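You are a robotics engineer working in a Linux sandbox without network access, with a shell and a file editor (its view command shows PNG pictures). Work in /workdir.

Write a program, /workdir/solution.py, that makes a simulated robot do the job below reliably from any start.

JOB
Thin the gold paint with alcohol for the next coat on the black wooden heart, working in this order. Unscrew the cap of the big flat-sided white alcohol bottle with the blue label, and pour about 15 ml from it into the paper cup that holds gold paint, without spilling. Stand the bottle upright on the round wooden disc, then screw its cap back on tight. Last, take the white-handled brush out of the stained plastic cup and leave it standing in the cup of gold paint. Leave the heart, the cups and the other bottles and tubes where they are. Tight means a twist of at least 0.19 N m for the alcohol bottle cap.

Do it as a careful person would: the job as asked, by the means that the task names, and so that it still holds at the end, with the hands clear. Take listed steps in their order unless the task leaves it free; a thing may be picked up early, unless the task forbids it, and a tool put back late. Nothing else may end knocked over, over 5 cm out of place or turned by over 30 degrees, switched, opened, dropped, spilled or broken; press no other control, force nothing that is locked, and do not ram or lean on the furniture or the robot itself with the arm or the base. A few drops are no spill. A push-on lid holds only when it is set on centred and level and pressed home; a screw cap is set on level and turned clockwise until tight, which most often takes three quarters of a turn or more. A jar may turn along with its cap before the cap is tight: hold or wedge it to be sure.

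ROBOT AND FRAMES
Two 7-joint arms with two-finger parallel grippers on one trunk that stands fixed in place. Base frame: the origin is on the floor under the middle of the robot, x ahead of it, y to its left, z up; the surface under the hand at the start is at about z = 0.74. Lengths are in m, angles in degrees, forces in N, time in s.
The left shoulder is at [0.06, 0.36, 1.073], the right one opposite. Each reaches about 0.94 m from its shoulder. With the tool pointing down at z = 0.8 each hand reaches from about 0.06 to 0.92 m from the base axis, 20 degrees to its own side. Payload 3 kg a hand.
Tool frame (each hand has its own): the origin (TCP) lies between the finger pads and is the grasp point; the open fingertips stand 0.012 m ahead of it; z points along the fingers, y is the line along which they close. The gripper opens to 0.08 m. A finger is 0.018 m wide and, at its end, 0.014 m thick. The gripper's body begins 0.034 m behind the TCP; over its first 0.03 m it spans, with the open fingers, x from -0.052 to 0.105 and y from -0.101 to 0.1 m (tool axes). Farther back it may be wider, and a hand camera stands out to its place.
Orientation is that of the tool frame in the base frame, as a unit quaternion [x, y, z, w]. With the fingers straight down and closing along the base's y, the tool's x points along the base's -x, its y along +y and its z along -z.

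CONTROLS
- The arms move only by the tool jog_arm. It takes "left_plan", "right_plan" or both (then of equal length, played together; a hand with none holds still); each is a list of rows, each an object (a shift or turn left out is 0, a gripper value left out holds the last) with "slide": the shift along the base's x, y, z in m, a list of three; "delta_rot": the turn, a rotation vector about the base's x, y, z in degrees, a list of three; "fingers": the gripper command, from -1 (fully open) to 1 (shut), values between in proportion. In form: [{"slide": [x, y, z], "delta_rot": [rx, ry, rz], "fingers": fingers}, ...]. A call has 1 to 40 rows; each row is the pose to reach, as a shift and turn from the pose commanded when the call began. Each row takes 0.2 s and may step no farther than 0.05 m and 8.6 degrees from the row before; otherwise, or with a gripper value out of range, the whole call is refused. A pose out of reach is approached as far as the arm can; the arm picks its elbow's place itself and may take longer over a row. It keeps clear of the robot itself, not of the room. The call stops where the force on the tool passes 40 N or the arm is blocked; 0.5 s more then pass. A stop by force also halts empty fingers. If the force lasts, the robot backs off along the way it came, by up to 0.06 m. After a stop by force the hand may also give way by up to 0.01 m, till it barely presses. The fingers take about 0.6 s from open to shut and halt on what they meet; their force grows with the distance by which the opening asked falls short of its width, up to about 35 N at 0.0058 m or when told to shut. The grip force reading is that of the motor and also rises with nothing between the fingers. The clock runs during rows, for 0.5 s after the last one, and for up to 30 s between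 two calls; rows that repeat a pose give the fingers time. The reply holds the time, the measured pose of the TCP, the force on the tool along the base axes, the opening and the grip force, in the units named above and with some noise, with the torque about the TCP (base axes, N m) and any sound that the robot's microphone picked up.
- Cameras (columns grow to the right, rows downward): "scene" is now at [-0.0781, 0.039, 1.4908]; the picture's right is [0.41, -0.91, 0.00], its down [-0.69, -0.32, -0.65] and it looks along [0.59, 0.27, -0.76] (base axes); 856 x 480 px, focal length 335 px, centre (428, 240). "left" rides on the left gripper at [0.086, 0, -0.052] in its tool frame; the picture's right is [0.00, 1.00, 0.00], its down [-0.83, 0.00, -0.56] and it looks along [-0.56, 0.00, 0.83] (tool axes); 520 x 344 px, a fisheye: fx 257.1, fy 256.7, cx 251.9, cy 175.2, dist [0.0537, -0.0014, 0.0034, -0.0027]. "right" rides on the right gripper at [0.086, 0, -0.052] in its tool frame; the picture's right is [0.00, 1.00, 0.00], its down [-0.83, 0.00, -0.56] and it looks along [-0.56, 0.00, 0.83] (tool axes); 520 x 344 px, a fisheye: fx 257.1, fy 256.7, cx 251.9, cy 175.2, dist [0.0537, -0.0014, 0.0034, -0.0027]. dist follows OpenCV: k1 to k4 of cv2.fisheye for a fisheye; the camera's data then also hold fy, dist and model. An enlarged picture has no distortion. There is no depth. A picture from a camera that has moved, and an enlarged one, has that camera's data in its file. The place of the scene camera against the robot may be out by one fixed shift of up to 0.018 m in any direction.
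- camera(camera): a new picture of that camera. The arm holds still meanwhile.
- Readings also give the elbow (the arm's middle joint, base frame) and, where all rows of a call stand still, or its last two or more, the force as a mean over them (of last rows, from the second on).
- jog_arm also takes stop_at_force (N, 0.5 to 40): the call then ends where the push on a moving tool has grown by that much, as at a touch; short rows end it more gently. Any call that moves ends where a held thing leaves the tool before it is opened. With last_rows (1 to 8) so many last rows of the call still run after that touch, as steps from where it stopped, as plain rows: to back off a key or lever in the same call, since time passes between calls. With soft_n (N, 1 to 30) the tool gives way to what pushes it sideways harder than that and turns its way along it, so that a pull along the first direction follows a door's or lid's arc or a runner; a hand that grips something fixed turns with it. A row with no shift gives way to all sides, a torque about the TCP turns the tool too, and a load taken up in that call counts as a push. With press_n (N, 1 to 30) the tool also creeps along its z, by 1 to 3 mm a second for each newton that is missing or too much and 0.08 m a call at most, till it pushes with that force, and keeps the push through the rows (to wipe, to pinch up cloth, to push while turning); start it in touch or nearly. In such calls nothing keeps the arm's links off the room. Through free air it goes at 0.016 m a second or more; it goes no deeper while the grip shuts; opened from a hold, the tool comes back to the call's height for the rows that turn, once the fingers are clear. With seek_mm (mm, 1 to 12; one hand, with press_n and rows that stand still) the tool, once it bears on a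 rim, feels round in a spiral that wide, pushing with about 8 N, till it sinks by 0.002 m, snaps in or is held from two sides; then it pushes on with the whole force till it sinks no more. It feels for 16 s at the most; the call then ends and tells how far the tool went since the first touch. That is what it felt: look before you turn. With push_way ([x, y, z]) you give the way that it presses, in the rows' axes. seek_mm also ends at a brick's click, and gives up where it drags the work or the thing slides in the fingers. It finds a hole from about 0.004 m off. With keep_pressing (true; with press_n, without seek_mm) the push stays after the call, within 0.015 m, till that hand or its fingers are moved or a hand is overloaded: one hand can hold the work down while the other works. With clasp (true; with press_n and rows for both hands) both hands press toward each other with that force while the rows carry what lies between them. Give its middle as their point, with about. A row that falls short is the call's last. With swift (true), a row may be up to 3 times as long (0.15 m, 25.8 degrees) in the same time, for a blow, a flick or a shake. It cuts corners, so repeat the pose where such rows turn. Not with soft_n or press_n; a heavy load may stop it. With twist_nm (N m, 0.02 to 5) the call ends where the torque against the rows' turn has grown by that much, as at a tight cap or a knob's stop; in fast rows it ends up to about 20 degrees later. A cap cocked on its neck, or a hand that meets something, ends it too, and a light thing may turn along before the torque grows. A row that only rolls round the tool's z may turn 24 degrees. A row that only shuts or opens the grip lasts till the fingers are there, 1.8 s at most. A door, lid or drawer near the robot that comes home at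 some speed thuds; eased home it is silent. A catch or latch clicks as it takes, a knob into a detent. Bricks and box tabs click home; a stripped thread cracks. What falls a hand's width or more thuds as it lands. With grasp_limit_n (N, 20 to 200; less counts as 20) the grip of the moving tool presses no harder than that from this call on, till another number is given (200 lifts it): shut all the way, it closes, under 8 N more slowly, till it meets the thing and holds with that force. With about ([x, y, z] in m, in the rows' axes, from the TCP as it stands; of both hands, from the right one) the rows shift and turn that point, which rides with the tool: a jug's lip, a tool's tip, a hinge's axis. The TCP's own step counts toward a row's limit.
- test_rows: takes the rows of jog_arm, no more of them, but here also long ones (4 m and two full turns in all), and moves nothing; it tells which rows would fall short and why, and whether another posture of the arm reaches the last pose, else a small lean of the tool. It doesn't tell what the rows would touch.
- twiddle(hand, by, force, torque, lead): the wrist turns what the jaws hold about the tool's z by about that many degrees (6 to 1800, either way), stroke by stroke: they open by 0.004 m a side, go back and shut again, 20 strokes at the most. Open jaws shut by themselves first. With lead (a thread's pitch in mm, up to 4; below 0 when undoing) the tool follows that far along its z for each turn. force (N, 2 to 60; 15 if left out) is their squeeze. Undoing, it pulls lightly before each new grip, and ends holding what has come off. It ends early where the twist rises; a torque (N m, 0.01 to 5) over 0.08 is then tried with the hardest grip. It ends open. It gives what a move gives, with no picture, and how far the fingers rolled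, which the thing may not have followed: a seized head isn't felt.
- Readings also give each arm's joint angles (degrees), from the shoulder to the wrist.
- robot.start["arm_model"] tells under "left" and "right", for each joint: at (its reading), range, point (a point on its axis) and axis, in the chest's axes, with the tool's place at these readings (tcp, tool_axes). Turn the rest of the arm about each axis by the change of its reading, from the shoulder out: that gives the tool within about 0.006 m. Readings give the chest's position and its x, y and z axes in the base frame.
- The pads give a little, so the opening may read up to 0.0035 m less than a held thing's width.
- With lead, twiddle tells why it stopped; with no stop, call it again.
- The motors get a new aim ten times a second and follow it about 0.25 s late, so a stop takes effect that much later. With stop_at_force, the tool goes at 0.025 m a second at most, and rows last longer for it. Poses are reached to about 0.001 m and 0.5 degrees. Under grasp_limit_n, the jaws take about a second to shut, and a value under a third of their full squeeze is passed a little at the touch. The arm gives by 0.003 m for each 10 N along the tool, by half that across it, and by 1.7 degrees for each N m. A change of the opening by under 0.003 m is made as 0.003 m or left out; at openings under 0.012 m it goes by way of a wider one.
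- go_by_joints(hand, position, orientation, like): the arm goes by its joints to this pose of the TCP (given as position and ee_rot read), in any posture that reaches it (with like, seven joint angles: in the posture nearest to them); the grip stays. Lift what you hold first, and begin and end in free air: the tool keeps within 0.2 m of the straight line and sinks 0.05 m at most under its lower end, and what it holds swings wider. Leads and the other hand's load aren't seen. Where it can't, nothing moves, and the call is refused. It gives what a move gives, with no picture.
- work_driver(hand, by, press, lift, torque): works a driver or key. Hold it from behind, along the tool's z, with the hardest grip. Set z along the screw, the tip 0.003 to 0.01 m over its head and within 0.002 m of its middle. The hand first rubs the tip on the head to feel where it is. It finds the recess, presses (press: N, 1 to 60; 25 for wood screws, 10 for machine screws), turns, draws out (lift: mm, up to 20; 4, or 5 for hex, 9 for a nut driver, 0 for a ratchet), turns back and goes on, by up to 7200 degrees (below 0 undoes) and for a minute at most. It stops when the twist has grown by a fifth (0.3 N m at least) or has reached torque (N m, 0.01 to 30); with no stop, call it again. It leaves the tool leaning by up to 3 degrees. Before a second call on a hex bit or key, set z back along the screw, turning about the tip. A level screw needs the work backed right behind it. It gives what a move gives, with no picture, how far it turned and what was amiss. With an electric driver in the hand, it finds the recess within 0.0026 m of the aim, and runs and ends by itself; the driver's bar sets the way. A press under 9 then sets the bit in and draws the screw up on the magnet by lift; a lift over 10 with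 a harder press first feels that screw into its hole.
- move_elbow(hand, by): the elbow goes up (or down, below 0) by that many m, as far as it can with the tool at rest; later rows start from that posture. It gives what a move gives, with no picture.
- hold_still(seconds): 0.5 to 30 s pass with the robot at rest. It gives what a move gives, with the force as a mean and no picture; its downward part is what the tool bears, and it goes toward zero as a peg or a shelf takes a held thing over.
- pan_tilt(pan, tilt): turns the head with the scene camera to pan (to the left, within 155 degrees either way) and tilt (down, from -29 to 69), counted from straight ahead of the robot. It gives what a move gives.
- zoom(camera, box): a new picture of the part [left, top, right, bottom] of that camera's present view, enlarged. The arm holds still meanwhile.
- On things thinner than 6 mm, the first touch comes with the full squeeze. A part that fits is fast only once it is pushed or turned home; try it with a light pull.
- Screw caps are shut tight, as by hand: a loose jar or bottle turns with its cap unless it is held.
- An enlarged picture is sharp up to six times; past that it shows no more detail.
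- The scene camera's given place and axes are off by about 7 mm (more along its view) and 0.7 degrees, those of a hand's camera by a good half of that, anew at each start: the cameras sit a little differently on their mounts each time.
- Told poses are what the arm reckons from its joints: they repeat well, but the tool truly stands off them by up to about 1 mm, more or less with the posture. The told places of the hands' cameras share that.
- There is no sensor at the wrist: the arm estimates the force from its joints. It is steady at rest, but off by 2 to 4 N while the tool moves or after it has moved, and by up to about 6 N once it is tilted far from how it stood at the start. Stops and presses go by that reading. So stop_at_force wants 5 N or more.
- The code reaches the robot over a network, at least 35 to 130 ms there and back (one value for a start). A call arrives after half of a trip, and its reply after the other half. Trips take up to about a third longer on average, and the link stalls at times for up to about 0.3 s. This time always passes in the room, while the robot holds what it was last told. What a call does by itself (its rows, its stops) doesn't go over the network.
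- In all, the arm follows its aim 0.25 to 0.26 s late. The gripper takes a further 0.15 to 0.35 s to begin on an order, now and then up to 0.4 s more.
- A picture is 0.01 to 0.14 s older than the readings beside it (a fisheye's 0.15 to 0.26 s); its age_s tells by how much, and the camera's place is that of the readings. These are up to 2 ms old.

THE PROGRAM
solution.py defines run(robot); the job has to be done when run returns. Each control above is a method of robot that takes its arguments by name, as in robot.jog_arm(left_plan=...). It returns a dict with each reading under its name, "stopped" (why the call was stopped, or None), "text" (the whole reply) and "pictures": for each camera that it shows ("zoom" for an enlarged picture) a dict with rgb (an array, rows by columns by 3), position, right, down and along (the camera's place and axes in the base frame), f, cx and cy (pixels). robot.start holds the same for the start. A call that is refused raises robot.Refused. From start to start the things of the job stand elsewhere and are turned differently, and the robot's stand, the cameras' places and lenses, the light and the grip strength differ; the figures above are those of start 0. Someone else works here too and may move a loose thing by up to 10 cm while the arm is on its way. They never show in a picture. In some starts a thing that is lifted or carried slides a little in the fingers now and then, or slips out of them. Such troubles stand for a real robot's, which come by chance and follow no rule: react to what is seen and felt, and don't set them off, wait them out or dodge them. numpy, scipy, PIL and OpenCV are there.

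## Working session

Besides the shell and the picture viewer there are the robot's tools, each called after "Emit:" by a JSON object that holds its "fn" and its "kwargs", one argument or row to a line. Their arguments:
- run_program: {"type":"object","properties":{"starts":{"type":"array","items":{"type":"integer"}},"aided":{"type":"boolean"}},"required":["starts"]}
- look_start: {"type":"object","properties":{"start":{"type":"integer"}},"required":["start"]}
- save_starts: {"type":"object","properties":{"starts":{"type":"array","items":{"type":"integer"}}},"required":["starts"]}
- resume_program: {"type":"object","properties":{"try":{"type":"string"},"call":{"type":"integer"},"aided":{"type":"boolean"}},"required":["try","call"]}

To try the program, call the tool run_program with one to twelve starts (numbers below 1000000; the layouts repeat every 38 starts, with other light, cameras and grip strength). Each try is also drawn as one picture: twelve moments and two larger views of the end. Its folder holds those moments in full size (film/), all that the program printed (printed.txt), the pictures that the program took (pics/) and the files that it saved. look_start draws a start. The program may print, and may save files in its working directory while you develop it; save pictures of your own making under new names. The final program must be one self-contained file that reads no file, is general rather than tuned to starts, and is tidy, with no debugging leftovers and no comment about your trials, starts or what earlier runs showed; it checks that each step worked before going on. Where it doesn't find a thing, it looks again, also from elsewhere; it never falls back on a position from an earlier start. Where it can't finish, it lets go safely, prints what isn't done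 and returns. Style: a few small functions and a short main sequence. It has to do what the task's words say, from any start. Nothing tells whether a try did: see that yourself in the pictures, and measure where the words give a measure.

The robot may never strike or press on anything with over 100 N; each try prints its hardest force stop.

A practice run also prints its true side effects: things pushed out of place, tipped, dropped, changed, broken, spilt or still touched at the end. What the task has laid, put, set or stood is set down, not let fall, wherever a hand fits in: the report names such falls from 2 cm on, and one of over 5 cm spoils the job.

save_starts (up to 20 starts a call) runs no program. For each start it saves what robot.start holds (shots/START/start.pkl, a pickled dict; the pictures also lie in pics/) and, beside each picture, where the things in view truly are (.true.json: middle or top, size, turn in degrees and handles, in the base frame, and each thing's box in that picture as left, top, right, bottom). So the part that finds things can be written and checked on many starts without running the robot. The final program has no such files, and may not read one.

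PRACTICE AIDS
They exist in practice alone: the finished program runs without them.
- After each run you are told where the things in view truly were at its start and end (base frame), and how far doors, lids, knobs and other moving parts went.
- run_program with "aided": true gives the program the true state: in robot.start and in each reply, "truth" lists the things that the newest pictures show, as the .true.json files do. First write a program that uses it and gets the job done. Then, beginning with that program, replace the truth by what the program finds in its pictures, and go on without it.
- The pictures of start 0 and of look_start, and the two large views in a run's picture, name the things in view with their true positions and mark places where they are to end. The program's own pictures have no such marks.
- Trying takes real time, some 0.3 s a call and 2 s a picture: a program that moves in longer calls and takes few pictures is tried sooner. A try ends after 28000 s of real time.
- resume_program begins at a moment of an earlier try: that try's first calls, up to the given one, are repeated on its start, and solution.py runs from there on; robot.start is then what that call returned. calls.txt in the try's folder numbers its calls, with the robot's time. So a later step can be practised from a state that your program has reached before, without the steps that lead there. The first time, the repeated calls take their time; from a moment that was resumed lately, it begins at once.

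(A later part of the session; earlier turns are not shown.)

```bash
cd /workdir; cat src/25_view.py src/28_things.py
```

```text
# ---------------------------------------------------------------- pictures

FAR = 9.0


def blur(image, sigma):
    return cv2.GaussianBlur(image, (0, 0), sigma)


class View:
    """A picture of a hand camera, and the way between its pixels and the base frame."""

    def __init__(self, picture, arm):
        self.arm, self.tool = arm, arm.pose
        axes = Rotation.from_matrix(np.column_stack([picture[k] for k in ('right', 'down', 'along')]))
        self.nominal = pose((self.tool @ CAMERA)[:3, 3], axes.as_matrix())
        self.focal = np.array([picture['f'], picture.get('fy') or picture['f']])
        self.centre = np.array([picture['cx'], picture['cy']]) - 0.5
        self.lens = np.array(picture['dist']) if picture.get('model') == 'fisheye' else None
        self.rgb = np.ascontiguousarray(picture['rgb'], np.uint8)
        self.depth = self.free_depth()

    @property
    def colour(self):
        return np.float32(self.rgb)

    @property
    def grey(self):
        return self.colour.mean(2)

    @property
    def clear(self):
        return np.float32(self.depth == FAR)

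    def soft(self):
        return blur(self.colour, 0.7 if self.lens is not None else 1.0)

    @property
    def pose(self):
        return self.nominal @ self.arm.mount

    @property
    def eye(self):
        return self.pose[:3, 3]

    def project(self, points):
        T = self.pose
        local = (points - T[:3, 3]) @ T[:3, :3]
        across = np.hypot(local[..., 0], local[..., 1]) + 1e-9
        angle = np.minimum(np.arctan2(across, local[..., 2]), 1.5)
        reach = np.tan(angle) if self.lens is None else angle * np.polyval([*self.lens[::-1], 1], angle ** 2)
        return self.centre + self.focal * local[..., :2] * (reach / across)[..., None]

    def bearings(self, pixels):
        """Directions of these pixels in the camera's own frame."""
        flat = (pixels - self.centre) / self.focal
        reach = np.linalg.norm(flat, axis=-1, keepdims=True) + 1e-9
        angle = np.arctan(reach)
        for _ in range(0 if self.lens is None else 8):
            angle = reach / np.polyval([*self.lens[::-1], 1], angle ** 2)
        return np.concatenate([flat / reach * np.sin(angle), np.cos(angle)], -1)

    def sample(self, image, points):
        """What image holds where the points (n, m, 3) appear; 0 outside the picture."""
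        return cv2.remap(image, self.project(points).astype(np.float32), None, cv2.INTER_LINEAR)

    def enlarged(self, point, radius):
        """A new, enlarged picture of what lies within radius of the point."""
        size = np.array(self.depth.shape[::-1])
        half = np.clip(self.focal[0] * radius / np.linalg.norm(point - self.eye), 44, size.min() / 2 - 1)
        middle = np.clip(self.project(point), half, size - half)
        box = [int(v) for v in (*middle - half, *middle + half)]
        return View(self.arm.robot.zoom(camera=self.arm.side, box=box)['pictures']['zoom'], self.arm)

    def papery(self):
        """1 where the picture is bright and has no colour of its own."""
        light = blur(self.colour, 1)
        return ((light.min(2) > 0.8 * light.max(2)) & (light.mean(2) > 0.7 * np.percentile(self.grey, 95))
                & (light.mean(2) > 130)).astype(np.float32)

    def white(self):
        paper = self.colour[self.papery() * self.clear > 0]
        return np.median(paper, 0) if len(paper) > 500 else np.float32(200)

    def shades(self, points):
        """The colours at these points (n, m, 3), as shares of the paper's white."""
        return self.sample(self.soft, points) / self.white

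    def free_depth(self):
        """How far each pixel sees before the robot or the lens's rim covers the room."""
        depth = np.zeros(self.rgb.shape[:2], np.float32)
        depth[2:-2, 2:-2] = FAR
        if self.lens is not None:
            depth[self.bearings(np.moveaxis(np.indices(depth.shape)[::-1], 0, -1))[..., 2] < 0.52] = 0
        for *centre, radius in np.vstack([self.arm.other.bulk(load=NO_LOAD) + [0, 0, 0, 0.004], self.arm.outline()]):
            along = unit(centre - self.eye)
            if along @ self.pose[:3, 2] > 0.3:
                across = unit(np.cross(along, [0.3, 0.5, 0.1]))
                edge = self.project(centre + ring(radius, count=12) @ [across, np.cross(along, across), along])
                depth = np.minimum(depth, cv2.fillConvexPoly(np.full_like(depth, FAR), np.clip(edge, -9999, 9999).astype(np.int32),
                                                             np.linalg.norm(centre - self.eye) - radius / 2))
        return depth


# ---------------------------------------------------------------- the things of the job

def slab(half_x, half_y, height):
    """A level oblong with rounded corners."""
    circle = ring(1, count=48)
    return np.sign(circle) * np.abs(circle) ** 0.4 * [half_x, half_y, 0] + height * UP


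def drum(radius, low, high):
    return np.vstack([ring(radius, low), ring(radius, high)])


class Thing:
    """A thing of known shape. Its outlines in a picture are those of its convex parts."""

    parts = ()           # point sets in the thing's own frame
    solids = ()          # upright blocks that hold it: half sizes x and y, corner radius, foot, top
    balls = NO_LOAD      # balls that cover it while it is carried
    free = (0, 1)        # what a fit may change: shifts x, y, z, then turns about x, y, z
    circle = None        # radius and height of the level circle by which it is spotted
    stretch = (0, 0)     # how far that circle is drawn out along x and y, to a rounded oblong
    floor = TABLE        # the height of what it stands on
    yaws = (0,)          # the turns in which it looks different
    play = 0.001         # how far the cameras may differ about its outline while it is held
    lost = None          # once it has dropped: the shape in which it was last seen

    def __init__(self, where=np.eye(4)):
        self.pose = where

    @property
    def place(self):
        return self.pose[:3, 3]

    @property
    def top(self):
        return self.pose[:3] @ [0, 0, self.circle[1], 1]

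    def carried(self, grasp):
        return np.column_stack([apply(grasp, self.balls[:, :3]), self.balls[:, 3]])

    def distance(self, points):
        local, gaps = (points - self.place) @ self.pose[:3, :3], []
        for half_x, half_y, corner, foot, top in self.solids:
            out = np.maximum(np.abs(local - UP * (foot + top) / 2) - [half_x - corner, half_y - corner, (top - foot) / 2], 0)
            gaps.append(np.hypot(np.maximum(np.hypot(out[..., 0], out[..., 1]) - corner, 0), out[..., 2]))
        return np.min(gaps, 0)

    def outline(self, view, count=48):
        """Points (own frame) on the outlines that this view shows, and the outlines' normals in the picture."""
        points, normals, covers = [], [], []
        for part in self.parts:
            pixels, local = view.project(apply(self.pose, part)), apply(np.linalg.inv(view.pose) @ self.pose, part)
            hull = cv2.convexHull(np.float32(local[:, :2] / np.maximum(local[:, 2:], 0.01)), returnPoints=False)[:, 0]
            hull = np.append(hull, hull[0])
            run = np.append(0, np.cumsum(np.linalg.norm(np.diff(pixels[hull], axis=0), axis=1)))
            steps = np.linspace(0, run[-1], count, endpoint=False)
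            on = np.stack([np.interp(steps, run, column) for column in part[hull].T], 1)
            pixels = view.project(apply(self.pose, on))
            shown = [all(cv2.pointPolygonTest(cover, tuple(p), True) < -1 for cover in covers) for p in pixels]
            points.append(on[shown])
            normals.append(unit(np.roll(pixels, 1, 0) - np.roll(pixels, -1, 0))[shown, ::-1] * [-1, 1])
            if np.ptp(part[:, 2]) > 0:
                covers.append(pixels.astype(np.float32))
        return np.vstack(points), np.vstack(normals)

    def edges(self, view, reach):
        """Outline points, their normals, the nearest good edge of each within reach (m), and its weight."""
        points, normals = self.outline(view)
        pixels = view.project(apply(self.pose, points))
        ranges = np.linalg.norm(apply(self.pose, points) - view.eye, axis=1)
        scale = view.focal[0] / np.linalg.norm(self.place - view.eye)
        step = max(0.5, reach * scale / 12)
        span = np.arange(-15, 16) * step
        lines = (pixels[:, None] + span[:, None] * normals[:, None]).astype(np.float32)
        seen = cv2.remap(view.depth, lines, None, cv2.INTER_NEAREST).min(1) > ranges
        profile = cv2.remap(view.soft, lines, None, cv2.INTER_LINEAR)
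        slope = np.linalg.norm(ndimage.gaussian_filter1d(profile, 1, axis=1, order=1, mode='nearest'), axis=2)
        slope /= min(step, 1) * (profile.mean((1, 2))[:, None] + 20)
        peak = (slope == ndimage.maximum_filter1d(slope, 3, axis=1))
        merit = (peak * slope / (slope + 0.06) * np.exp(-0.5 * (span / max(reach * scale * 0.6, 1.2)) ** 2))[:, 1:-1]
        best, rows = merit.argmax(1) + 1, np.arange(len(points))
        a, b, c = (slope[rows, best + k] for k in (-1, 0, 1))
        offset = span[best] + step * ((c - a) / np.maximum(4 * b - 2 * a - 2 * c, 1e-6)).clip(-1, 1)
        weight = b ** 2 / (b ** 2 + 0.02 ** 2) * (merit.max(1) > 0)
        return points[seen], normals[seen], (pixels + offset[:, None] * normals)[seen], weight[seen], scale

    def likeliest(self, poses, views):
        """These poses in the order of how many edges the outlines meet in them."""
        def support(where):
            self.pose = where
            return np.concatenate([self.edges(view, 0.002)[3] for view in views] + [np.zeros(20)]).mean()
        return sorted(poses, key=support, reverse=True)

    def fit(self, views, reach, jaws=None):
        """Move the thing till its outlines lie on edges of the views; tells what share of them then does.

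        What the views hardly show stays as it was. Between the jaws of a tool in that pose, it can only slide and pivot."""
        free, frame = (list(self.free), self.pose) if jaws is None else ([0, 2, 4], jaws)
        start, x = self.pose, np.zeros(len(free))

        def moved(x):
            change = np.zeros(6)
            change[free] = x
            return frame @ pose(change[:3] / 1000) @ turn(*change[3:]) @ np.linalg.inv(frame) @ start

        def misses(x):
            T, out = moved(x), []
            for view, points, normals, edge, weight, scale in found:
                off = ((view.project(apply(T, points)) - edge) * normals).sum(1)
                out.append(np.column_stack([off, 0.1 * scale * apply(T - start, points)]) / max(reach * scale / 3, 0.5))
            return np.vstack(out)

        for reach in np.geomspace(reach, 0.001 if jaws is None else self.play, 6):
            found = [(view, *self.edges(view, reach)) for view in views]
            weight = np.concatenate([each[4] for each in found])
            if len(weight) < 12:
                return 0.0
            for _ in range(3):
                now = misses(x)
                trust = weight[:, None] / np.hypot(1, now[:, :1])
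                slopes = np.stack([(trust * (misses(x + step) - now)).ravel() for step in np.eye(len(x))], 1)
                x = x - np.linalg.lstsq(slopes, (trust * now).ravel(), rcond=None)[0]
            self.pose = moved(x)
        return np.mean(weight * (np.abs(misses(x)[:, 0]) < 1.5))

    def examine(self, views, place):
        """Fit the thing to the views, standing near this place; tells how well it fits."""
        heading = np.degrees(np.arctan2(self.pose[1, 0], self.pose[0, 0]))
        self.pose = self.likeliest([pose(place) @ turn(z=heading + yaw) for yaw in self.yaws], views)[0]
        return self.fit(views, 0.004)


class Pads(Thing):
    """The dark pads of the open fingers."""
    CORNERS = np.array([(6.5, 40, 12), (6.5, 50.5, 12), (9.3, 48.8, -4.2), (9.3, 40, -4.2)]) / 1000
    parts = [np.vstack([CORNERS, CORNERS * [-1, 1, 1]])]
    parts += [parts[0] * [1, -1, 1]]
    free = (0, 1, 2)


class Disc(Thing):
    name = 'wooden disc'
    parts = [ring(0.05, 0.006)]
    solids = [(0.05, 0.05, 0.05, 0, 0.006)]
    circle = (0.05, 0.006)

    def coloured(self, red, green, blue):
        return red > 0.55 and 0.12 < 1 - blue / red < 0.5

    def bears(self, thing):
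        return np.linalg.norm(thing.place - self.top) < 0.018


class Vessel(Thing):
    """A cup in which the brush may lean; its heading is then that of the brush."""
    rest = None          # the pose of the leaning brush
    brush = None

    def examine(self, views, place):
        share = super().examine(views, place)
        return min(share, self.brush.lean_in(self, views)) if self.brush else share


class Cup(Vessel):
    name = 'cup of gold paint'
    parts = [ring(0.0255, 0.055)]
    solids = [(0.0285, 0.0285, 0.0285, 0, 0.056)]
    circle = (0.0255, 0.055)
    rest = pose([-0.012, 0, 0.004]) @ turn(y=30)
    paint = None         # its content before the pouring

    def coloured(self, red, green, blue):
        return red < 0.8 and red - blue > 0.35 * red and green - blue > 0.12 * red

    def content(self, view):
        """Millilitres in the cup, from a new picture: the liquid shows brighter than the far wall above it."""
        view = view.enlarged(self.top - 0.01 * UP, 0.045)
        heights = np.arange(0.006, 0.046, 0.00025)
        radii = 0.0188 + 0.113 * heights
        away = np.arctan2(*(self.place - view.eye)[1::-1]) + np.radians(np.arange(-55, 56, 2.5))
        wall = self.place + np.dstack(np.broadcast_arrays(np.outer(radii, np.cos(away)), np.outer(radii, np.sin(away)), heights[:, None]))
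        mouth = wall + (view.eye - wall) * (self.top[2] - wall[..., 2:]) / (view.eye[2] - wall[..., 2:])
        fall = -ndimage.gaussian_filter1d(np.log(view.sample(view.soft, wall) + 8).mean(2), 3, axis=0, order=1)
        level = np.ma.median(np.ma.array(fall, mask=np.linalg.norm(mouth - self.top, axis=2) > 0.0215), 1).filled(0).argmax()
        return 1e6 * np.pi / 3 / 0.113 * (radii[level] ** 3 - 0.0188 ** 3)


class Brush(Thing):
    """Its frame begins at the tip of the hairs and runs up the black ferrule and the white handle."""
    name = 'brush'
    parts = [np.vstack([drum(0.0038, 0.069, 0.14), ring(0.002, 0.16)]), drum(0.0032, 0.044, 0.069)]
    solids = [(0.004, 0.004, 0.004, 0, 0.16)]
    balls = np.array([(0, 0, z, 0.006) for z in np.arange(0.004, 0.16, 0.014)])
    circle = (0.0, 0.16)
    free = (0, 1, 2, 3, 4)

    def brightness(self, views, heights):
        axis = apply(self.pose, np.outer(heights, UP))[None]
        return np.median([view.shades(axis)[0].min(1) for view in views], 0)

    def likeness(self, views):
        """How much brighter the handle shows than its black end."""
        light = self.brightness(views, [0.052, 0.06, 0.086, 0.1, 0.115, 0.13])
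        return light[2:].min() - light[:2].min()

    def fit(self, views, reach, jaws=None):
        """As for any thing; the step from black to white then tells its place along its length."""
        share, shifts = super().fit(views, reach, jaws), np.arange(-0.04, 0.041, 0.001)
        steps = np.correlate(self.brightness(views, 0.069 + shifts), [-1] * 10 + [0] + [1] * 10) / 10
        self.pose = self.pose @ pose(UP * shifts[10 + steps.argmax()])
        return share * min(steps.max() / 0.2, 1)

    def lean_in(self, cup, views):
        """Find the brush leaning on the rim of this cup; tells how well it shows there."""
        poses = np.array([pose(cup.place) @ turn(z=bearing) @ cup.rest for bearing in range(0, 360, 4)])
        likeness = np.array([Brush(where).likeness(views) for where in poses])
        self.pose = self.likeliest(poses[likeness >= min(likeness.max(), 0.12)], views)[0]
        cup.pose = self.pose @ np.linalg.inv(cup.rest)
        share = super().fit(views, 0.003)
        self.pose = self.pose @ pose(UP * ((cup.pose @ cup.rest)[2, 3] - self.place[2]) / self.pose[2, 2])
        return min(share, 2 * self.likeness(views))


class Tumbler(Vessel):
    name = 'stained cup with the brush'
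    parts = [ring(0.0272, 0.061)]
    solids = [(0.028, 0.028, 0.028, 0, 0.062)]
    circle = (0.0272, 0.061)
    rest = pose([-0.014, 0, 0.0047]) @ turn(y=30)

    def coloured(self, red, green, blue):
        return 0.3 < red < 0.9 and 0.65 * red < green < 1.05 * red and blue > 0.9 * green


class Cap(Thing):
    name = 'cap'
    parts = [ring(0.0138, 0.015), drum(0.0145, 0, 0.014)]
    solids = [(0.0145, 0.0145, 0.0145, 0, 0.015)]
    balls = np.array([(0, 0, 0.0075, 0.016)])
    circle = (0.0142, 0.014)

    def coloured(self, red, green, blue):
        return min(red, green, blue) > max(0.5, 0.85 * max(red, green, blue))


class Bottle(Thing):
    name = 'alcohol bottle'
    BODY = np.vstack([slab(0.038, 0.0255, 0.002), slab(0.038, 0.0255, 0.1265), ring(0.013, 0.149)])
    LABELS = [np.array([(x, y, z) for x in (-0.029, 0.029) for z in (0.012, 0.111)]) for y in (-0.0255, 0.0255)]
    CAPPED = [part + 0.154 * UP for part in Cap.parts] + [BODY]
    OPEN = [ring(0.0104, 0.166), drum(0.0114, 0.15, 0.166), BODY, *LABELS]
    solids = [(0.038, 0.0255, 0.01, 0, 0.128), (0.027, 0.02, 0.012, 0.128, 0.143), (0.0145, 0.0145, 0.0145, 0.143, 0.169)]
    balls = np.array([(x, y, z, 0.013) for x in (-0.026, 0, 0.026) for y in (-0.0135, 0.0135)
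                      for z in np.linspace(0.011, 0.117, 6)] + [(0, 0, 0.128, 0.022), (0, 0, 0.156, 0.014)])
    free = (0, 1, 5)
    yaws = range(-90, 90, 10)
    play = 0.003
    capped = True
    wound = 0            # the degrees by which the cap has been screwed back on

    @property
    def parts(self):
        return self.CAPPED if self.capped else self.OPEN

    @property
    def circle(self):
        return (0.0142, 0.168) if self.capped else (0.0104, 0.166)

    def coloured(self, red, green, blue):
        return Cap.coloured(self, red, green, blue) if self.capped else max(red, green, blue) < 0.75
```

```bash
cd /workdir; cat src/29_calibrate.py src/30_room.py src/35_survey.py
```

```text
# ---------------------------------------------------------------- calibration of the hand cameras

def pad_sighting(views):
    """Where the TCP is told to be and where the finger pads show it, both from the camera."""
    view = copy.copy(views[0])
    view.rgb = np.percentile([v.rgb for v in views], 75, axis=0)
    view.soft = blur(view.colour, 0.7)
    view.depth = np.full_like(view.depth, FAR)
    points, normals = Pads(view.tool).outline(view)
    shifts = np.array(list(itertools.product(np.arange(-0.015, 0.016, 0.0015), repeat=3)))
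    pixels = view.project(apply(view.tool, points + shifts[:, None]))
    dark, bright = (cv2.remap(np.log(view.grey + 20), (pixels + k * normals).astype(np.float32), None, cv2.INTER_LINEAR)
                    for k in (-3, 3))
    pads = Pads(view.tool @ pose(shifts[(bright - dark).sum(1).argmax()]))
    pads.fit([view], 0.002)
    return apply(np.linalg.inv(view.pose), np.array([view.tool[:3, 3], pads.place]))


def matched_rays(views):
    """For pairs of views, the bearings of the features that show in both."""
    sift, found, pairs = cv2.SIFT_create(contrastThreshold=0.02), [], []
    for view in views:
        large, mask = (cv2.resize(a.astype(np.uint8), None, fx=2, fy=2) for a in (view.grey, view.clear))
        keys, looks = sift.detectAndCompute(large, mask)
        if len(keys) > 8:
            found.append((view, view.bearings(cv2.KeyPoint_convert(keys) / 2 - 0.375), looks))
    for (a, rays_a, looks_a), (b, rays_b, looks_b) in itertools.combinations(found, 2):
        if 0.1 < np.linalg.norm(a.eye - b.eye) < 0.5:
            i = np.array([(m.queryIdx, m.trainIdx) for m, n in cv2.BFMatcher().knnMatch(looks_a, looks_b, 2)
                          if m.distance < 0.75 * n.distance], int).reshape(-1, 2)
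            pairs.append((a, b, rays_a[i[:, 0]], rays_b[i[:, 1]]))
    return pairs


def calibrate(views, arms):
    """Find how the cameras truly sit: their place from the pads, their turn from matched features."""
    sightings = [pad_sighting([view for view in views if view.arm is arm]) for arm in arms]
    pairs = matched_rays(views)

    def misses(x):
        for arm, (told, seen), spin in zip(arms, sightings, x.reshape(-1, 3)):
            arm.mount = pose(told) @ turn(*spin) @ pose(-seen)
        out = []
        for a, b, rays_a, rays_b in pairs:
            p, q, base = rays_a @ a.pose[:3, :3].T, rays_b @ b.pose[:3, :3].T, b.eye - a.eye
            m, n = np.cross(base, p), np.cross(base, q)
            out.append(np.degrees((m * q).sum(1) / np.sqrt((m * m + n * n).sum(1))))
        return np.concatenate(out)

    x = np.zeros(3 * len(arms))
    for gate in (1.5, 0.5, 0.25):
        near = np.abs(misses(x)) < gate
        x = optimize.least_squares(lambda x: np.append(misses(x)[near], x / 10), x, loss='cauchy', f_scale=gate / 5).x
    misses(x)


# ---------------------------------------------------------------- the map of the room

def level_grid(centre, reach, height, step=0.002):
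    a = np.arange(-reach, reach + step / 2, step)
    return np.stack(np.broadcast_arrays(centre[0] + a[:, None], centre[1] + a, height), -1)


def stereo(views, step=0.002):
    """Points on the edges that three nearby views show, found by sweeping a level plane."""
    eye, flats = views[0].eye, []
    grid = level_grid(eye, 0.62, TABLE, step)
    for view in views:
        flat = np.log(view.sample(view.colour, grid) + 12).mean(2)
        clear = cv2.erode(view.sample(view.clear, grid), np.ones((11, 11)))
        flats.append((blur(flat, 0.8) - blur(flat, 3), clear))
    first, seen = flats[0]
    energy, gains = blur(first * first, 2.2), np.arange(0.3, 2.5, 0.025)
    match = np.zeros((len(gains), *first.shape), np.float32)
    for (k, gain), (view, images) in itertools.product(enumerate(gains), zip(views[1:], flats[1:])):
        base = view.eye - eye
        scale = (view.eye[2] - TABLE) / (eye[2] - TABLE + base[2] * gain)
        x, y = base[:2] * (1 - scale * gain) / step + (1 - scale) * (len(grid) - 1) / 2
        other, clear = (cv2.warpAffine(image, np.array([[scale, 0, y], [0, scale, x]]), first.shape,
                                       flags=cv2.INTER_LINEAR | cv2.WARP_INVERSE_MAP) for image in images)
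        match[k] += clear * blur(first * other, 2.2) / np.sqrt(energy * blur(other * other, 2.2) + 1e-12) / 2
    best = (match == match.max(0)).argmax(0).clip(1, len(gains) - 2)[None]
    a, b, c = (np.take_along_axis(match, best + k, 0)[0] for k in (-1, 0, 1))
    for k in range(-4, 5):
        np.put_along_axis(match, (best + k).clip(0, len(gains) - 1), -1, 0)
    gain = gains[best[0]] + 0.025 * ((c - a) / np.maximum(4 * b - 2 * a - 2 * c, 1e-6)).clip(-1, 1)
    good = (b > 0.85) & (1 - match.max(0) > 2.5 * (1 - b)) & (seen > 0.99)
    good &= (energy > 0.004 ** 2) & (first ** 2 > 0.5 * energy)
    return eye + (grid - eye)[good] / gain[good][:, None]


def sights(stations, points):
    """How many of the stations have each point (n, m, 3) in all their views."""
    return sum(np.min([view.sample(view.clear, points) for view in views], 0) for views in stations)


def agreed(stations):
    """The stereo points that another station found as well, or that no other one could see."""
    clouds, kept = [stereo(views) for views in stations], []
    for i, cloud in enumerate(clouds):
        others = spatial.cKDTree(np.vstack(clouds[:i] + clouds[i + 1:]))
        shared = np.isfinite(others.query(cloud, [4], distance_upper_bound=0.012)[0][:, 0])
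        rest = stations[:i] + stations[i + 1:]
        alone = np.concatenate([sights(rest, part[None])[0] for part in np.array_split(cloud, 9)]) < 0.5
        kept.append(cloud[shared | alone])
    return np.vstack(kept)


class Room:
    """Distance to what stands on and round the table: a height map, and shapes for the things of the job."""

    STEP = 0.006
    CELLS = level_grid([0.6, 0], 0.96, TABLE, STEP)
    UNSEEN = 1.0

    def __init__(self):
        self.things = []
        self.paper = np.zeros(self.CELLS.shape[:2], bool)
        self.set_height(np.full(self.paper.shape, self.UNSEEN))

    def index(self, points):
        return (points - self.CELLS[0, 0])[..., :3] / self.STEP

    def set_height(self, height):
        """Take this height map. Bare walls don't show in it, so the arms keep to the robot's width or near the job."""
        self.height = height
        levels = np.arange(TABLE, 1.15, self.STEP, dtype=np.float32)
        across = self.STEP * np.array([cv2.distanceTransform(np.uint8(height <= max(level, TABLE + 0.014)), cv2.DIST_L2, 0) for level in levels])
        self.field = np.dstack([np.hypot(across[:k + 1], level - levels[:k + 1, None, None]).min(0) for k, level in enumerate(levels)])
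        self.sides = {side: np.clip(max((sign * thing.place[1] + 0.7 for thing in self.things), default=0), 0.62, 0.85)
                      for side, sign in (('left', 1), ('right', -1))}

    def distance(self, points, skip=()):
        gap = ndimage.map_coordinates(self.field, np.moveaxis(self.index(points), -1, 0), order=1, mode='nearest')
        gap = np.minimum(gap, np.minimum(self.sides['left'] - points[..., 1], self.sides['right'] + points[..., 1]))
        for thing in self.things:
            if thing not in skip:
                gap = np.minimum(gap, thing.distance(points))
        return gap

    def bare(self, place):
        """Whether the table showed bare round this place, and nothing is known to stand there."""
        i, j = self.index(place)[:2].round().astype(int).clip(2, len(self.paper) - 3)
        gap = self.distance(place[None] + 0.012 * UP, [thing for thing in self.things if thing.lost])
        return self.white[i - 2:i + 3, j - 2:j + 3].min() > 0.5 and gap[0] > 0.006

    def survey(self, stations):
        """Map what the stations show."""
        self.points = agreed(stations)
        seen = sum(views[0].sample(views[0].clear, self.CELLS) for views in stations)
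        self.white = sum(views[0].sample(views[0].clear * views[0].papery(), self.CELLS) for views in stations)
        self.paper = (self.white > 0.6 * seen) & (seen > 1.5)
        self.known = (sights(stations, self.CELLS + 0.18 * UP) > 0.5) | ndimage.maximum_filter(self.paper, 21)
        self.erase(*self.things)

    def erase(self, *things):
        """Leave these things out of the height map, for their own shapes stand for them."""
        for thing in things:
            height = self.points[:, 2] - TABLE
            beneath = thing.distance(self.points - np.outer(height, UP))
            own = (beneath < np.where(height < 0.035, 0.02, 0.003)) | (thing.distance(self.points) < np.where(height > 0.09, 0.035, 0.012))
            self.points = self.points[~own]
            self.white[thing.distance(self.CELLS) < 0.02] = 1
        i, j = self.index(self.points).round().astype(int).clip(0, len(self.paper) - 1).T[:2]
        top = np.zeros(self.paper.shape)
        np.maximum.at(top, (i, j), np.maximum(self.points[:, 2], TABLE))
        top[(self.white > 0.5) & (top == 0)] = TABLE
        nearest = ndimage.distance_transform_edt(top == 0, return_distances=False, return_indices=True)
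        height = np.where(top > 0, top, ndimage.maximum_filter(top, 5)[tuple(nearest)])
        self.set_height(np.where(self.known, height, np.maximum(height, self.UNSEEN)))

    def spots(self, radius, arms, skip=(), count=90):
        """Some places on the bare table, near enough to these arms, with this much room round them."""
        places = self.CELLS[ndimage.distance_transform_edt(self.paper) * self.STEP > min(radius, 0.05)]
        for arm in arms:
            places = places[np.linalg.norm(places - arm.points[0], axis=1) < 0.94]
        return RNG.permutation(places[self.distance(places + 0.02 * UP, skip) > radius])[:count]


# ---------------------------------------------------------------- finding the things

def station(arm):
    """Three pictures from places a little apart."""
    home, views = arm.pose, [arm.picture()]
    for shift in ([-0.05, 0, 0], [0, 0.05 * arm.sign * np.sign(0.36 - arm.sign * home[1, 3]), 0]):
        arm.move(pose(shift) @ home, speed=0.25)
        views.append(arm.picture())
    return views


def tour(arm, count=9):
    """Stations that between them show all that this arm reaches, each part several times."""
    cells = level_grid([0.64, arm.sign * 0.3], 0.44, TABLE + 0.17, 0.04).reshape(-1, 3)
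    cells = cells[np.linalg.norm(cells - arm.points[0], axis=1) < 1.08]
    eyes = np.array([(x, arm.sign * y, 1.24) for x in (0.28, 0.46, 0.64, 0.8) for y in (0.1, 0.32, 0.54)])
    leans = np.vstack([np.zeros(3), ring(0.2, count=6)]) - 0.5 * UP
    tools = aimed(np.repeat(eyes, len(leans), 0), (eyes[:, None] + leans).reshape(-1, 3), range(0, 360, 45))
    scores, postures = arm.postures(tools[:, None], need=0.02, seeds=4)
    probe = arm.picture()
    shown = probe.sample(cv2.erode(probe.clear, np.ones((41, 41))), apply(probe.tool @ np.linalg.inv(tools), cells))
    shown *= np.linalg.norm(cells - (tools @ CAMERA)[:, None, :3, 3], axis=2) < 0.5
    wanted, stations = np.ones(len(cells)), []
    for _ in range(count):
        gain = shown @ wanted
        i = arm.travel(0.15 * scores + gain / gain[np.isfinite(scores)].max(), postures)
        stations.append(station(arm))
        wanted *= 1 - 0.7 * shown[i]
        scores[np.abs(tools - tools[i]).max((1, 2)) < 0.4] -= 2
    return stations


def marks(thing, views, centre, reach, step=0.002):
    """Where the thing's level circle or oblong shows: places, strengths and the colours within."""
    radius, height, stretch = thing.circle[0], thing.circle[1] + thing.floor, np.array(thing.stretch)
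    size = np.ceil((radius + np.hypot(*stretch)) / step + 3) * step
    grid = level_grid(centre, reach + size, height, step)
    total, oblique = np.zeros((*grid.shape[:2], 6), np.float32), 1.45 if len(views) > 2 else 3
    for view in views:
        weight = cv2.erode(view.sample(view.clear, grid), np.ones((5, 5)))
        weight *= (np.linalg.norm(grid - view.eye, axis=2) < oblique * (view.eye[2] - height)) / (view.eye[2] - height)
        flat = view.shades(grid)
        gx, gy = (cv2.Sobel(np.log(flat + 0.1), cv2.CV_32F, *d, scale=1 / 8) for d in ((0, 1), (1, 0)))
        power = (gx * gx + gy * gy).sum(2) + 0.015 ** 2
        slopes = [(gx * gx - gy * gy).sum(2) / power, (2 * gx * gy).sum(2) / power]
        total += weight[..., None] * np.dstack([np.ones_like(power), *slopes, flat])
    patch, strength = level_grid([0, 0], size, 0, step), 0
    for yaw in range(0, 180, 5 if stretch.any() else 180):
        local = apply(turn(z=-yaw), patch)[..., :2]
        x, y = np.moveaxis(local - local.clip(-stretch, stretch), 2, 0)
        rim, angle = np.exp(-0.5 * ((np.hypot(x, y) - radius) / step * 1.5) ** 2), 2 * (np.arctan2(y, x) + np.radians(yaw))
        seen, a, b = (cv2.filter2D(total[..., i], -1, k * rim / rim.sum()) for i, k in enumerate((1, np.cos(angle), np.sin(angle))))
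        strength = np.maximum(strength, (a + b) / (np.maximum(seen, 0) + 3))
    within = cv2.filter2D(total, -1, 1.0 * (np.linalg.norm(patch, axis=2) < 0.7 * (radius + stretch.min())))
    peaks = (strength == ndimage.maximum_filter(strength, 9)) & (strength > 0.15)
    order = np.argsort(-strength[peaks])
    return grid[peaks][order], strength[peaks][order], (within[peaks][:, 3:] / (within[peaks][:, :1] + 1e-6) + 1e-6)[order]


def find(thing, views, centre, reach):
    """Place the thing where these views show it, within reach of centre; tells how well it fits there (0: nowhere)."""
    close = reach < 0.02
    spots = [(place, strength) for place, strength, colour in zip(*marks(thing, views, centre, reach))
             if np.linalg.norm((place - centre)[:2]) < reach
             and (close or thing.coloured(*colour) and (not thing.lost or views[0].arm.room.bare(place)))]
    results = []
    for place, strength in spots[:8]:
        if strength > 0.6 * spots[0][1]:
            shown = [view for view in views if view.sample(view.clear, place[None, None]) > 0.5]
            near = sorted(shown or views, key=lambda view: np.linalg.norm(view.eye - place))[:8]
            trial = copy.deepcopy(thing)
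            share = trial.examine(near, place - UP * thing.circle[1])
            results.append((share * strength, share, near, place))
    _, share, near, place = max(results, key=lambda result: result[0], default=(0, 0, None, None))
    return thing.examine(near, place - UP * thing.circle[1]) if share > (0.2 if close else 0.35) else 0


def survey(arms, things):
    """Look the table over with both hand cameras; find the things and map the rest."""
    stations, missing = [], things
    for _ in range(2):
        fresh = []
        for arm in arms:
            arm.other.park()
            fresh += tour(arm)
        stations += fresh
        calibrate([views[0] for views in fresh], arms)
        views = [view for views in fresh for view in views[:2]]
        missing = [thing for thing in missing if not find(thing, views, np.array([0.62, 0, 0]), 0.64)]
        if not missing:
            return arms[0].room.survey(stations)
    raise Trouble(f'the {missing[0].name} is nowhere to be seen')
```

```bash
cd /workdir; cat src/40_handling.py src/50_open.py src/55_carry.py
```

```text
# ---------------------------------------------------------------- looking, picking up and putting down

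def search(arm, centre, *shapes):
    """Look for a thing from above, ever farther round centre; tells in which of these shapes it is found."""
    arms = [each for each in (arm, arm.other) if each.held is None] or [arm]
    for reach, slopes, reaches in ((0.13, (65, 85), (0.3, 0.4)), (0.2, (50, 65, 80), (0.36, 0.46)), (0.45, (55, 75), (0.5,))):
        arm, (scores, ways) = max(((arm, arm.vantages(centre, slopes=slopes, reaches=reaches)) for arm in arms),
                                  key=lambda choice: choice[1][0].max())
        views, eyes = [], (arm.forward(ways[:, 0])[0] @ CAMERA)[:, :3, 3]
        while len(views) < 6 and arm.head_for(scores, ways[:, 0]) is not None:
            view = arm.picture()
            views += [view, view.enlarged(centre, reach)]
            scores[np.linalg.norm(eyes - view.eye, axis=1) < 0.12] = -np.inf
        shares = [find(shape, views, centre, reach) for shape in shapes]
        arm.park()
        found = shapes[np.argmax(shares)]
        if max(shares):
            if not found.lost:
                arm.room.erase(found)
            return found
    raise Trouble(f'the {shapes[0].name} is nowhere to be seen')


def unmoved(thing, arm):
    """Look whether the thing is still about where it was; either way, its pose is brought up to date."""
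    before = thing.pose
    if find(thing, arm.look(thing), thing.place, 0.012) and np.linalg.norm(difference(before, thing.pose)[1]) < 12:
        return True
    search(arm, thing.top, thing)
    return False


def watchable(scores, vantages_for, count=3):
    """Weigh the best few ways by how well the other hand can watch them; tells their merits and that hand's vantages."""
    merits, vantages = np.full(len(scores), -np.inf), {}
    for i in ranked(scores, 60):
        if np.isfinite(merits).sum() < count:
            vantages[i] = vantages_for(i)
            merits[i] = scores[i] + 0.3 * vantages[i][0].max()
    return merits, vantages


def approach(arm, thing, paths, watched=False, merits=0, **how):
    """Go to the start of the best of these tool paths (in the thing's frame); tells which.

    From there the thing is seen to be in place, by this hand or, if watched, by the other one."""
    for _ in range(4):
        arm.other.park()
        scores, ways = arm.postures(thing.pose @ paths, **{'skip': [thing], **how})
        scores += merits
        if watched:
            scores, vantages = watchable(scores, lambda i: arm.other.vantages(thing.top, partner=arm.bulk(ways[i])))
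        i = arm.travel(scores, ways)
        if watched:
            arm.other.travel(*vantages[i])
        if unmoved(thing, arm.other if watched else arm):
            return i
    raise Trouble(f'the {thing.name} does not stay in its place')


def from_above(tools, heights=(0.06, 0)):
    """Paths that pass straight over each of these tool poses at these heights."""
    return np.stack([raised(tools, height) for height in heights], 1)


def standing(places, step=20):
    """Upright poses at these places, in all headings."""
    return np.array([pose(place) @ turn(z=yaw) for place in np.atleast_2d(places) for yaw in range(0, 360, step)])


def best_carrier(arms, thing, grips, paths, places, merits, opening):
    """The arm that best takes the thing along one of the paths and on to one of the places, and each grip's worth for that."""
    choices = []
    for arm in arms:
        scores = arm.postures(thing.pose @ paths, 0.007, 20, skip=[thing], opening=opening)[0]
        onward = np.full(len(grips), -np.inf)
        for i in ranked(scores, 30):
            ends = arm.postures(from_above(places @ grips[i]), 0.012, 6, skip=[thing], opening=opening)[0]
            onward[i] = np.minimum(ends, merits).max()
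        choices.append(((scores + onward).max(), arm, onward))
    return max(choices, key=lambda choice: choice[0])[1:]


def grasp(arm, thing, width):
    """Shut the jaws on the thing; they bring its axis to the middle between them."""
    if abs(arm.grip(0) - width + 0.0008) > 0.003:
        raise Trouble(f'the fingers miss the {thing.name}')
    arm.hold(thing)
    axis = arm.grasp[:3, 2]
    arm.grasp = turn(*np.degrees(np.cross(axis, axis * [1, 0, 1]))) @ arm.grasp
    arm.grasp[1, 3] = 0


def lift(arm, height):
    """Lift what the hand holds, gently at first."""
    start = arm.pose
    if arm.move(raised(start, 0.015), speed=0.02) or arm.move(raised(start, height), speed=0.08):
        raise Trouble(f'the {arm.side} hand is stopped as it lifts')


def pick_up(arms, thing, grips, width, height, places, merits):
    """Lift the thing by this height, with the hand and the grip that best take it on to one of the places; tells which arm has it."""
    paths, opening = from_above(grips, (0.06, *np.linspace(0, height, 4))), min(width + 0.021, OPEN)
    arm, onward = best_carrier(arms, thing, grips, paths, places, merits, opening)
    arm.grip(opening)
    i = approach(arm, thing, paths, merits=onward, need=0.007, seeds=30)
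    arm.move(*thing.pose @ paths[i, :2], speed=0.06)
    grasp(arm, thing, width)
    lift(arm, height)
    return arm


def slid(arm, *views):
    """See with its own camera, and in these views, how the held thing now sits in the hand; tells how far it has moved."""
    thing, before, views = arm.held, arm.held.pose, [arm.picture(), *views]
    starts = [raised(arm.pose @ turn(y=pivot) @ arm.grasp, -depth) for pivot in range(-15, 16, 3) for depth in np.arange(0, 0.064, 0.004)]
    fits = []
    for start in [before, *thing.likeliest(starts, views)[:5]]:
        thing.pose = start
        fits.append((thing.fit(views, thing.play + 0.002, arm.pose) + 0.03 * (start is before), thing.pose))
    after = max(fits, key=lambda fit: fit[0])[1]
    shift = np.linalg.norm(apply(after - before, np.outer([0, thing.circle[1]], UP)), axis=1).max()
    thing.pose = after if shift > 0.004 else before
    arm.hold(thing)
    return shift if shift > 0.004 else 0.0


def set_down(arm, place, opening):
    """From above, lower what the hand holds to this pose, and let go once it bears on something."""
    thing, tool = arm.held, place @ np.linalg.inv(arm.grasp)
    arm.move(raised(tool, 0.06), raised(tool, 0.04), speed=0.06)
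    if not arm.lower(0.055):
        raise Trouble(f'the {thing.name} finds nothing to stand on')
    arm.release(opening)
    thing.pose, thing.floor = place, place[2, 3]


def put_away(arm, places, opening, merits=0):
    """Carry what the hand holds to the best of these poses, set it down and draw back."""
    scores, ways = arm.postures(from_above(places @ np.linalg.inv(arm.grasp)), seeds=12, opening=opening)
    set_down(arm, places[arm.travel(scores + merits, ways)], opening)
    withdraw(arm)


def withdraw(arm):
    """Draw the open hand back and up from what it held, and park it."""
    arm.move(raised(arm.pose @ pose(UP * -0.04), 0.03), speed=0.06)
    arm.park()


# ---------------------------------------------------------------- the bottle and its cap

CAP_SEAT = pose(UP * 0.154)       # the tight cap, in the bottle's frame
# The tool that holds the bottle by its flat sides, likewise: below the cap, or steeper for a long reach.
LOW_HOLD = pose([-0.024, 0, 0.084]) @ slant(30, False)
STEEP_HOLD = pose([-0.024, 0, 0.103]) @ slant(45, False)
FLIPS = np.array([np.eye(4), turn(z=180)])
PITCHES = (90, 70, 55, 47)        # how steeply a hand may come at the cap
CAP_WIDTH, CAP_GAP, BODY_WIDTH = 0.029, 0.042, 0.051
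LEAD, THREAD = 0.003 / 360, 520   # the cap's rise for a degree, and the degrees that take it off


def cap_grips(pitches, step=15):
    """Tool poses in the cap's frame that put the pads on its sides, the fingertips above its lower edge."""
    return np.array([turn(z=bearing) @ pose(UP * np.interp(pitch, [45, 90], [0.0122, 0.0095])) @ slant(pitch) @ pose(UP * -0.004)
                     for pitch in pitches for bearing in range(0, 360, step)])


def hold_path(hold):
    """Before the bottle, on it, and lifting it."""
    return np.array([pose([-0.06, 0, 0.035]) @ hold, hold, raised(hold, 0.08)])


def arcs(arm, bottle, place, grips, spans, **how):
    """Paths that come to the cap and turn clockwise with it (bottle's frame), their scores and their postures."""
    turns = np.array([[CAP_SEAT @ turn(z=-angle) @ grip for angle in np.linspace(0, span, 5)] for span in spans for grip in grips])
    paths = np.concatenate([turns[:, :1] @ pose(UP * -0.07), raised(turns[:, :1], 0.03), turns, raised(turns[:, -1:], 0.04)], 1)
    scores, ways = arm.postures(place @ paths, skip=[bottle], opening=CAP_GAP, load=NO_LOAD, **how)
    return paths, scores + np.repeat(spans, len(grips)) / 300 + 0.2 * (-paths[:, 0, 2, 2]), ways


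def teamwork(holder, bottle, places, pitches=PITCHES, need=0.012, seeds=6):
    """For the bottle in each pose, how well this arm steadies it while the other turns its cap, and in what postures."""
    bare = {'opening': OPEN, 'load': NO_LOAD}
    scores, ways = holder.postures(places[:, None] @ hold_path(LOW_HOLD), need, seeds, skip=[bottle], partner=holder.other.rest, **bare)
    merits = np.full(len(places), -np.inf)
    for i in ranked(scores + RNG.uniform(0, 1, len(scores)), 80):
        turning = arcs(holder.other, bottle, places[i], cap_grips(pitches, 30), [40], need=need, seeds=seeds,
                       partner=holder.bulk(ways[i, :2], **bare))[1]
        merits[i] = min(scores[i], turning.max())
    return merits, ways


def fetch(arms, bottle, places, merits):
    """Carry the bottle by its cap to the best of these poses that a hand can give it."""
    places, merits = (places[:, None] @ FLIPS).reshape(-1, 4, 4), np.repeat(merits, 2)
    arm = pick_up(arms, bottle, CAP_SEAT @ cap_grips((90, 65, 50, 38)), CAP_WIDTH, 0.2, places, merits)
    put_away(arm, places, 0.05, merits)


def best_team(holders, bottle, pitches=PITCHES, need=0.007):
    """For the bottle where it stands: the best arm to steady it, the bottle's pose for that and the postures; or None."""
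    places = np.tile(bottle.pose @ FLIPS, (5, 1, 1))
    plans = [teamwork(holder, bottle, places, pitches, need, 12) for holder in holders]
    merits = np.array([plan[0] for plan in plans])
    k, i = np.unravel_index(merits.argmax(), merits.shape)
    return (holders[k], places[i], plans[k][1][i]) if np.isfinite(merits[k, i]) else None


def over_cap(arm, bottle, pitches, **how):
    """Bring the hand before the bottle's top, see that the bottle is there, and tell the arc to turn the cap through."""
    paths, *choices = arcs(arm, bottle, bottle.pose, cap_grips(pitches), (40, 80, 120), need=0.005, seeds=30, **how)
    arc = paths[arm.travel(*choices)]
    if not unmoved(bottle, arm):
        raise Trouble('the bottle has been moved')
    return arc


def steady(holder, place, way, bottle, pitches=PITCHES):
    """Grip the standing bottle's body, with the other hand ready over its top; tells that hand's arc."""
    bottle.pose = place
    holder.other.park()
    holder.grip(OPEN)
    holder.travel(np.zeros(1), way[None])
    arc = over_cap(holder.other, bottle, pitches, partner=holder.bulk(way[:2]))
    holder.move(*bottle.pose @ hold_path(LOW_HOLD)[:2], speed=0.06)
    grasp(holder, bottle, BODY_WIDTH)
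    bottle.fit(holder.other.look(bottle), 0.004)
    holder.hold(bottle)
    return arc


def press(arm, force):
    """Bear down on what the hand grips with this force; tells the options that keep that up in a move."""
    options = {'press_n': force, 'push_way': [0, 0, -1]}
    arm.move(*[arm.pose] * 8, **options)
    return options


def twist(arm, bottle, angle, pressed, **options):
    """Grip the cap and turn it along its thread; pressed down, a bottle that no hand steadies does not turn with it."""
    if abs(arm.grip(0) - CAP_WIDTH) > 0.004:
        raise Trouble('the fingers miss the cap')
    turns = [pose(bottle.place + UP * LEAD * a) @ turn(z=a) @ pose(-bottle.place) @ arm.pose for a in np.linspace(0, angle, 5)[1:]]
    arm.move(*turns, **options, **(press(arm, 27) if pressed else {}))
    if pressed:
        press(arm, 4)


def comes_off(arm, bottle, cap):
    """Pull lightly at the gripped cap; tells whether it comes away, and without the bottle."""
    seat, stand = arm.pose, bottle.pose
    cap.pose = raised(stand @ CAP_SEAT, LEAD * THREAD)
    arm.hold(cap)
    free = not arm.move(raised(seat, 0.02), speed=0.01, stop_at_force=9)
    if free and arm.other.held is not bottle:
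        bottle.capped = False
        free = bottle.likeliest([stand, raised(stand, 0.02)], [arm.picture()])[0] is stand
    bottle.pose, bottle.capped, bottle.wound = stand, not free, 0
    if not free:
        arm.move(seat, speed=0.02)
    return free


def unscrew(arm, bottle, cap, arc):
    """Turn the cap stroke by stroke, till it comes off."""
    span = -difference(arc[2], arc[-2])[1][2]
    arm.grip(CAP_GAP)
    arm.move(*bottle.pose @ arc[:2], speed=0.06)
    for turned in np.arange(0, 2 * THREAD, span):
        arm.move(*raised(bottle.pose, LEAD * min(turned, THREAD)) @ arc[2:-1], speed=0.05, spin=40)
        twist(arm, bottle, span, arm.other.held is not bottle, spin=30)
        if turned + span > THREAD + 30 and comes_off(arm, bottle, cap):
            return lift(arm, 0.03)
        arm.release(CAP_GAP)
    raise Trouble('the cap does not come off')


def cappers(arms, bottle, place):
    """The arms, each with a pitch, that can turn the cap of a bottle in this pose."""
    return [(arm, pitch) for pitch in PITCHES for arm in arms
            if arcs(arm, bottle, place, cap_grips([pitch]), [40], need=0.007, seeds=30, partner=arm.other.rest)[1].max() > -np.inf]


def picking(arm, pitch, cap, spots):
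    """Whether this arm can pick the cap up from each of these spots."""
    paths = from_above((standing(spots, 360)[:, None] @ cap_grips([pitch], 15 if pitch < 60 else 30)).reshape(-1, 4, 4))
    scores = arm.postures(paths, 0.008, 4 + 30 // len(spots), skip=[cap], opening=0.05, load=NO_LOAD, partner=arm.other.rest)[0]
    return np.isfinite(scores).reshape(len(spots), -1).any(1)


def lay_down(arm, cap, users):
    """Put the cap on the table, clear of other things, where most of the users (arm and pitch) can pick it up.

    Failing that, it goes where the other arm can take it over."""
    room = arm.room
    spots = np.vstack([room.spots(0.045, [arm], count=70), room.spots(0.045, [arm, arm.other], count=30)])
    served = sum(picking(*user, cap, spots) for user in users) / max(len(users), 1)
    merits = 4 * (served > 0) + served + np.minimum(room.distance(spots + 0.003 * UP), 0.15) / 0.3
    if not any(user is arm for user, _ in users):
        merits += 2 * picking(arm.other, PITCHES[1], cap, spots)
    put_away(arm, standing(spots, 30), 0.05, np.repeat(merits, 12))
    room.things.append(cap)


def open_bottle(arms, bottle, cap, cup, disc):
    """Bring the bottle to where both hands can work on it, and take its cap off."""
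    for fetched in range(4):
        if not bottle.capped:
            return None
        team = best_team(arms, bottle, need=0.007 if fetched else 0.015)
        if team:
            holder = team[0]
            unscrew(holder.other, bottle, cap, steady(*team, bottle))
            holder.release(OPEN)
            withdraw(holder)
            return lay_down(holder.other, cap, cappers(arms, bottle, raised(disc.pose, 0.006)))
        pourer, hold = choose_pourer(arms, bottle, cup, disc)
        places = standing(pourer.room.spots(0.06, arms, [bottle]))
        merits = np.max([teamwork(arm, bottle, places)[0] for arm in arms], 0) + 0.3 * (reach(pourer, hold, bottle, places) > 0.5)
        merits = np.maximum(merits, RNG.uniform(-2, -1, len(merits)))
        chosen = np.append(ranked(merits, 24), ranked(-merits, 16))
        fetch(arms, bottle, places[chosen], merits[chosen])
    raise Trouble('the bottle does not get to a place where it can be opened')


# ---------------------------------------------------------------- carrying the open bottle

def reach(arm, hold, bottle, places):
    """How well this arm takes the bottle in this hold, from either end, were it standing in each of these poses."""
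    paths = (places[:, None] @ FLIPS).reshape(-1, 1, 4, 4) @ hold_path(hold)
    scores = arm.postures(paths, 0.011, skip=[bottle], opening=OPEN, load=NO_LOAD, partner=arm.other.rest)[0]
    return scores.reshape(-1, 2).max(1)


def check_hold(arm, *views):
    """See that the fingers still have the bottle well below its shoulder; tells how far it has slid."""
    shift = slid(arm, *views)
    x, _, z = np.linalg.inv(arm.grasp)[:3, 3]
    if z > 0.114 or x < -0.031:
        raise Trouble('the bottle is sliding out of the fingers')
    return shift


def take(arm, hold, bottle):
    """Grip the standing bottle's body and lift it, while the other hand watches."""
    arm.grip(OPEN)
    i = approach(arm, bottle, FLIPS[:, None] @ hold_path(hold), watched=True, need=0.006, seeds=60)
    bottle.pose = bottle.pose @ FLIPS[i]
    arm.move(*bottle.pose @ hold_path(hold)[:2], speed=0.06)
    grasp(arm, bottle, BODY_WIDTH)
    lift(arm, 0.08)
    check_hold(arm, *arm.other.look(bottle))
    arm.other.park()


def take_up(pourer, hold, bottle):
    """Get the bottle into the pourer's hand; where that can't reach it, it is first stood elsewhere."""
    if not np.isfinite(reach(pourer, hold, bottle, bottle.pose[None])[0]):
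        options = list(itertools.product((pourer, pourer.other), (LOW_HOLD, STEEP_HOLD)))
        places = standing(pourer.room.spots(0.06, [pourer, pourer.other], [bottle], 40))
        merits = reach(pourer, hold, bottle, places)
        carrier, grip = max(options, key=lambda option: min(reach(*option, bottle, bottle.pose[None])[0],
                                                            np.minimum(merits, reach(*option, bottle, places)).max()))
        take(carrier, grip, bottle)
        put_away(carrier, places, OPEN, merits)
    take(pourer, hold, bottle)
    return pourer


def stand_on_disc(arms, bottle, cup, disc):
    """Stand the bottle on the disc, turned so that both hands can work on it if they can at all."""
    arm = next((arm for arm in arms if arm.held is bottle), None) or take_up(*choose_pourer(arms, bottle, cup, disc), bottle)
    places = standing(UP * 0.006, 15)
    team = np.max([teamwork(holder, bottle, disc.pose @ places)[0] for holder in arms], 0)
    merits = np.maximum(np.maximum(team, np.roll(team, len(team) // 2)), -1)
    i = approach(arm, disc, from_above(places @ np.linalg.inv(arm.grasp), (0.09, 0)), True, merits, opening=OPEN, seeds=40)
    slid(arm, *arm.other.look(bottle))
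    set_down(arm, disc.pose @ places[i], OPEN)
    withdraw(arm)
    unmoved(bottle, arm.other)
    if not disc.bears(bottle):
        raise Trouble('the bottle is not on the disc')
```

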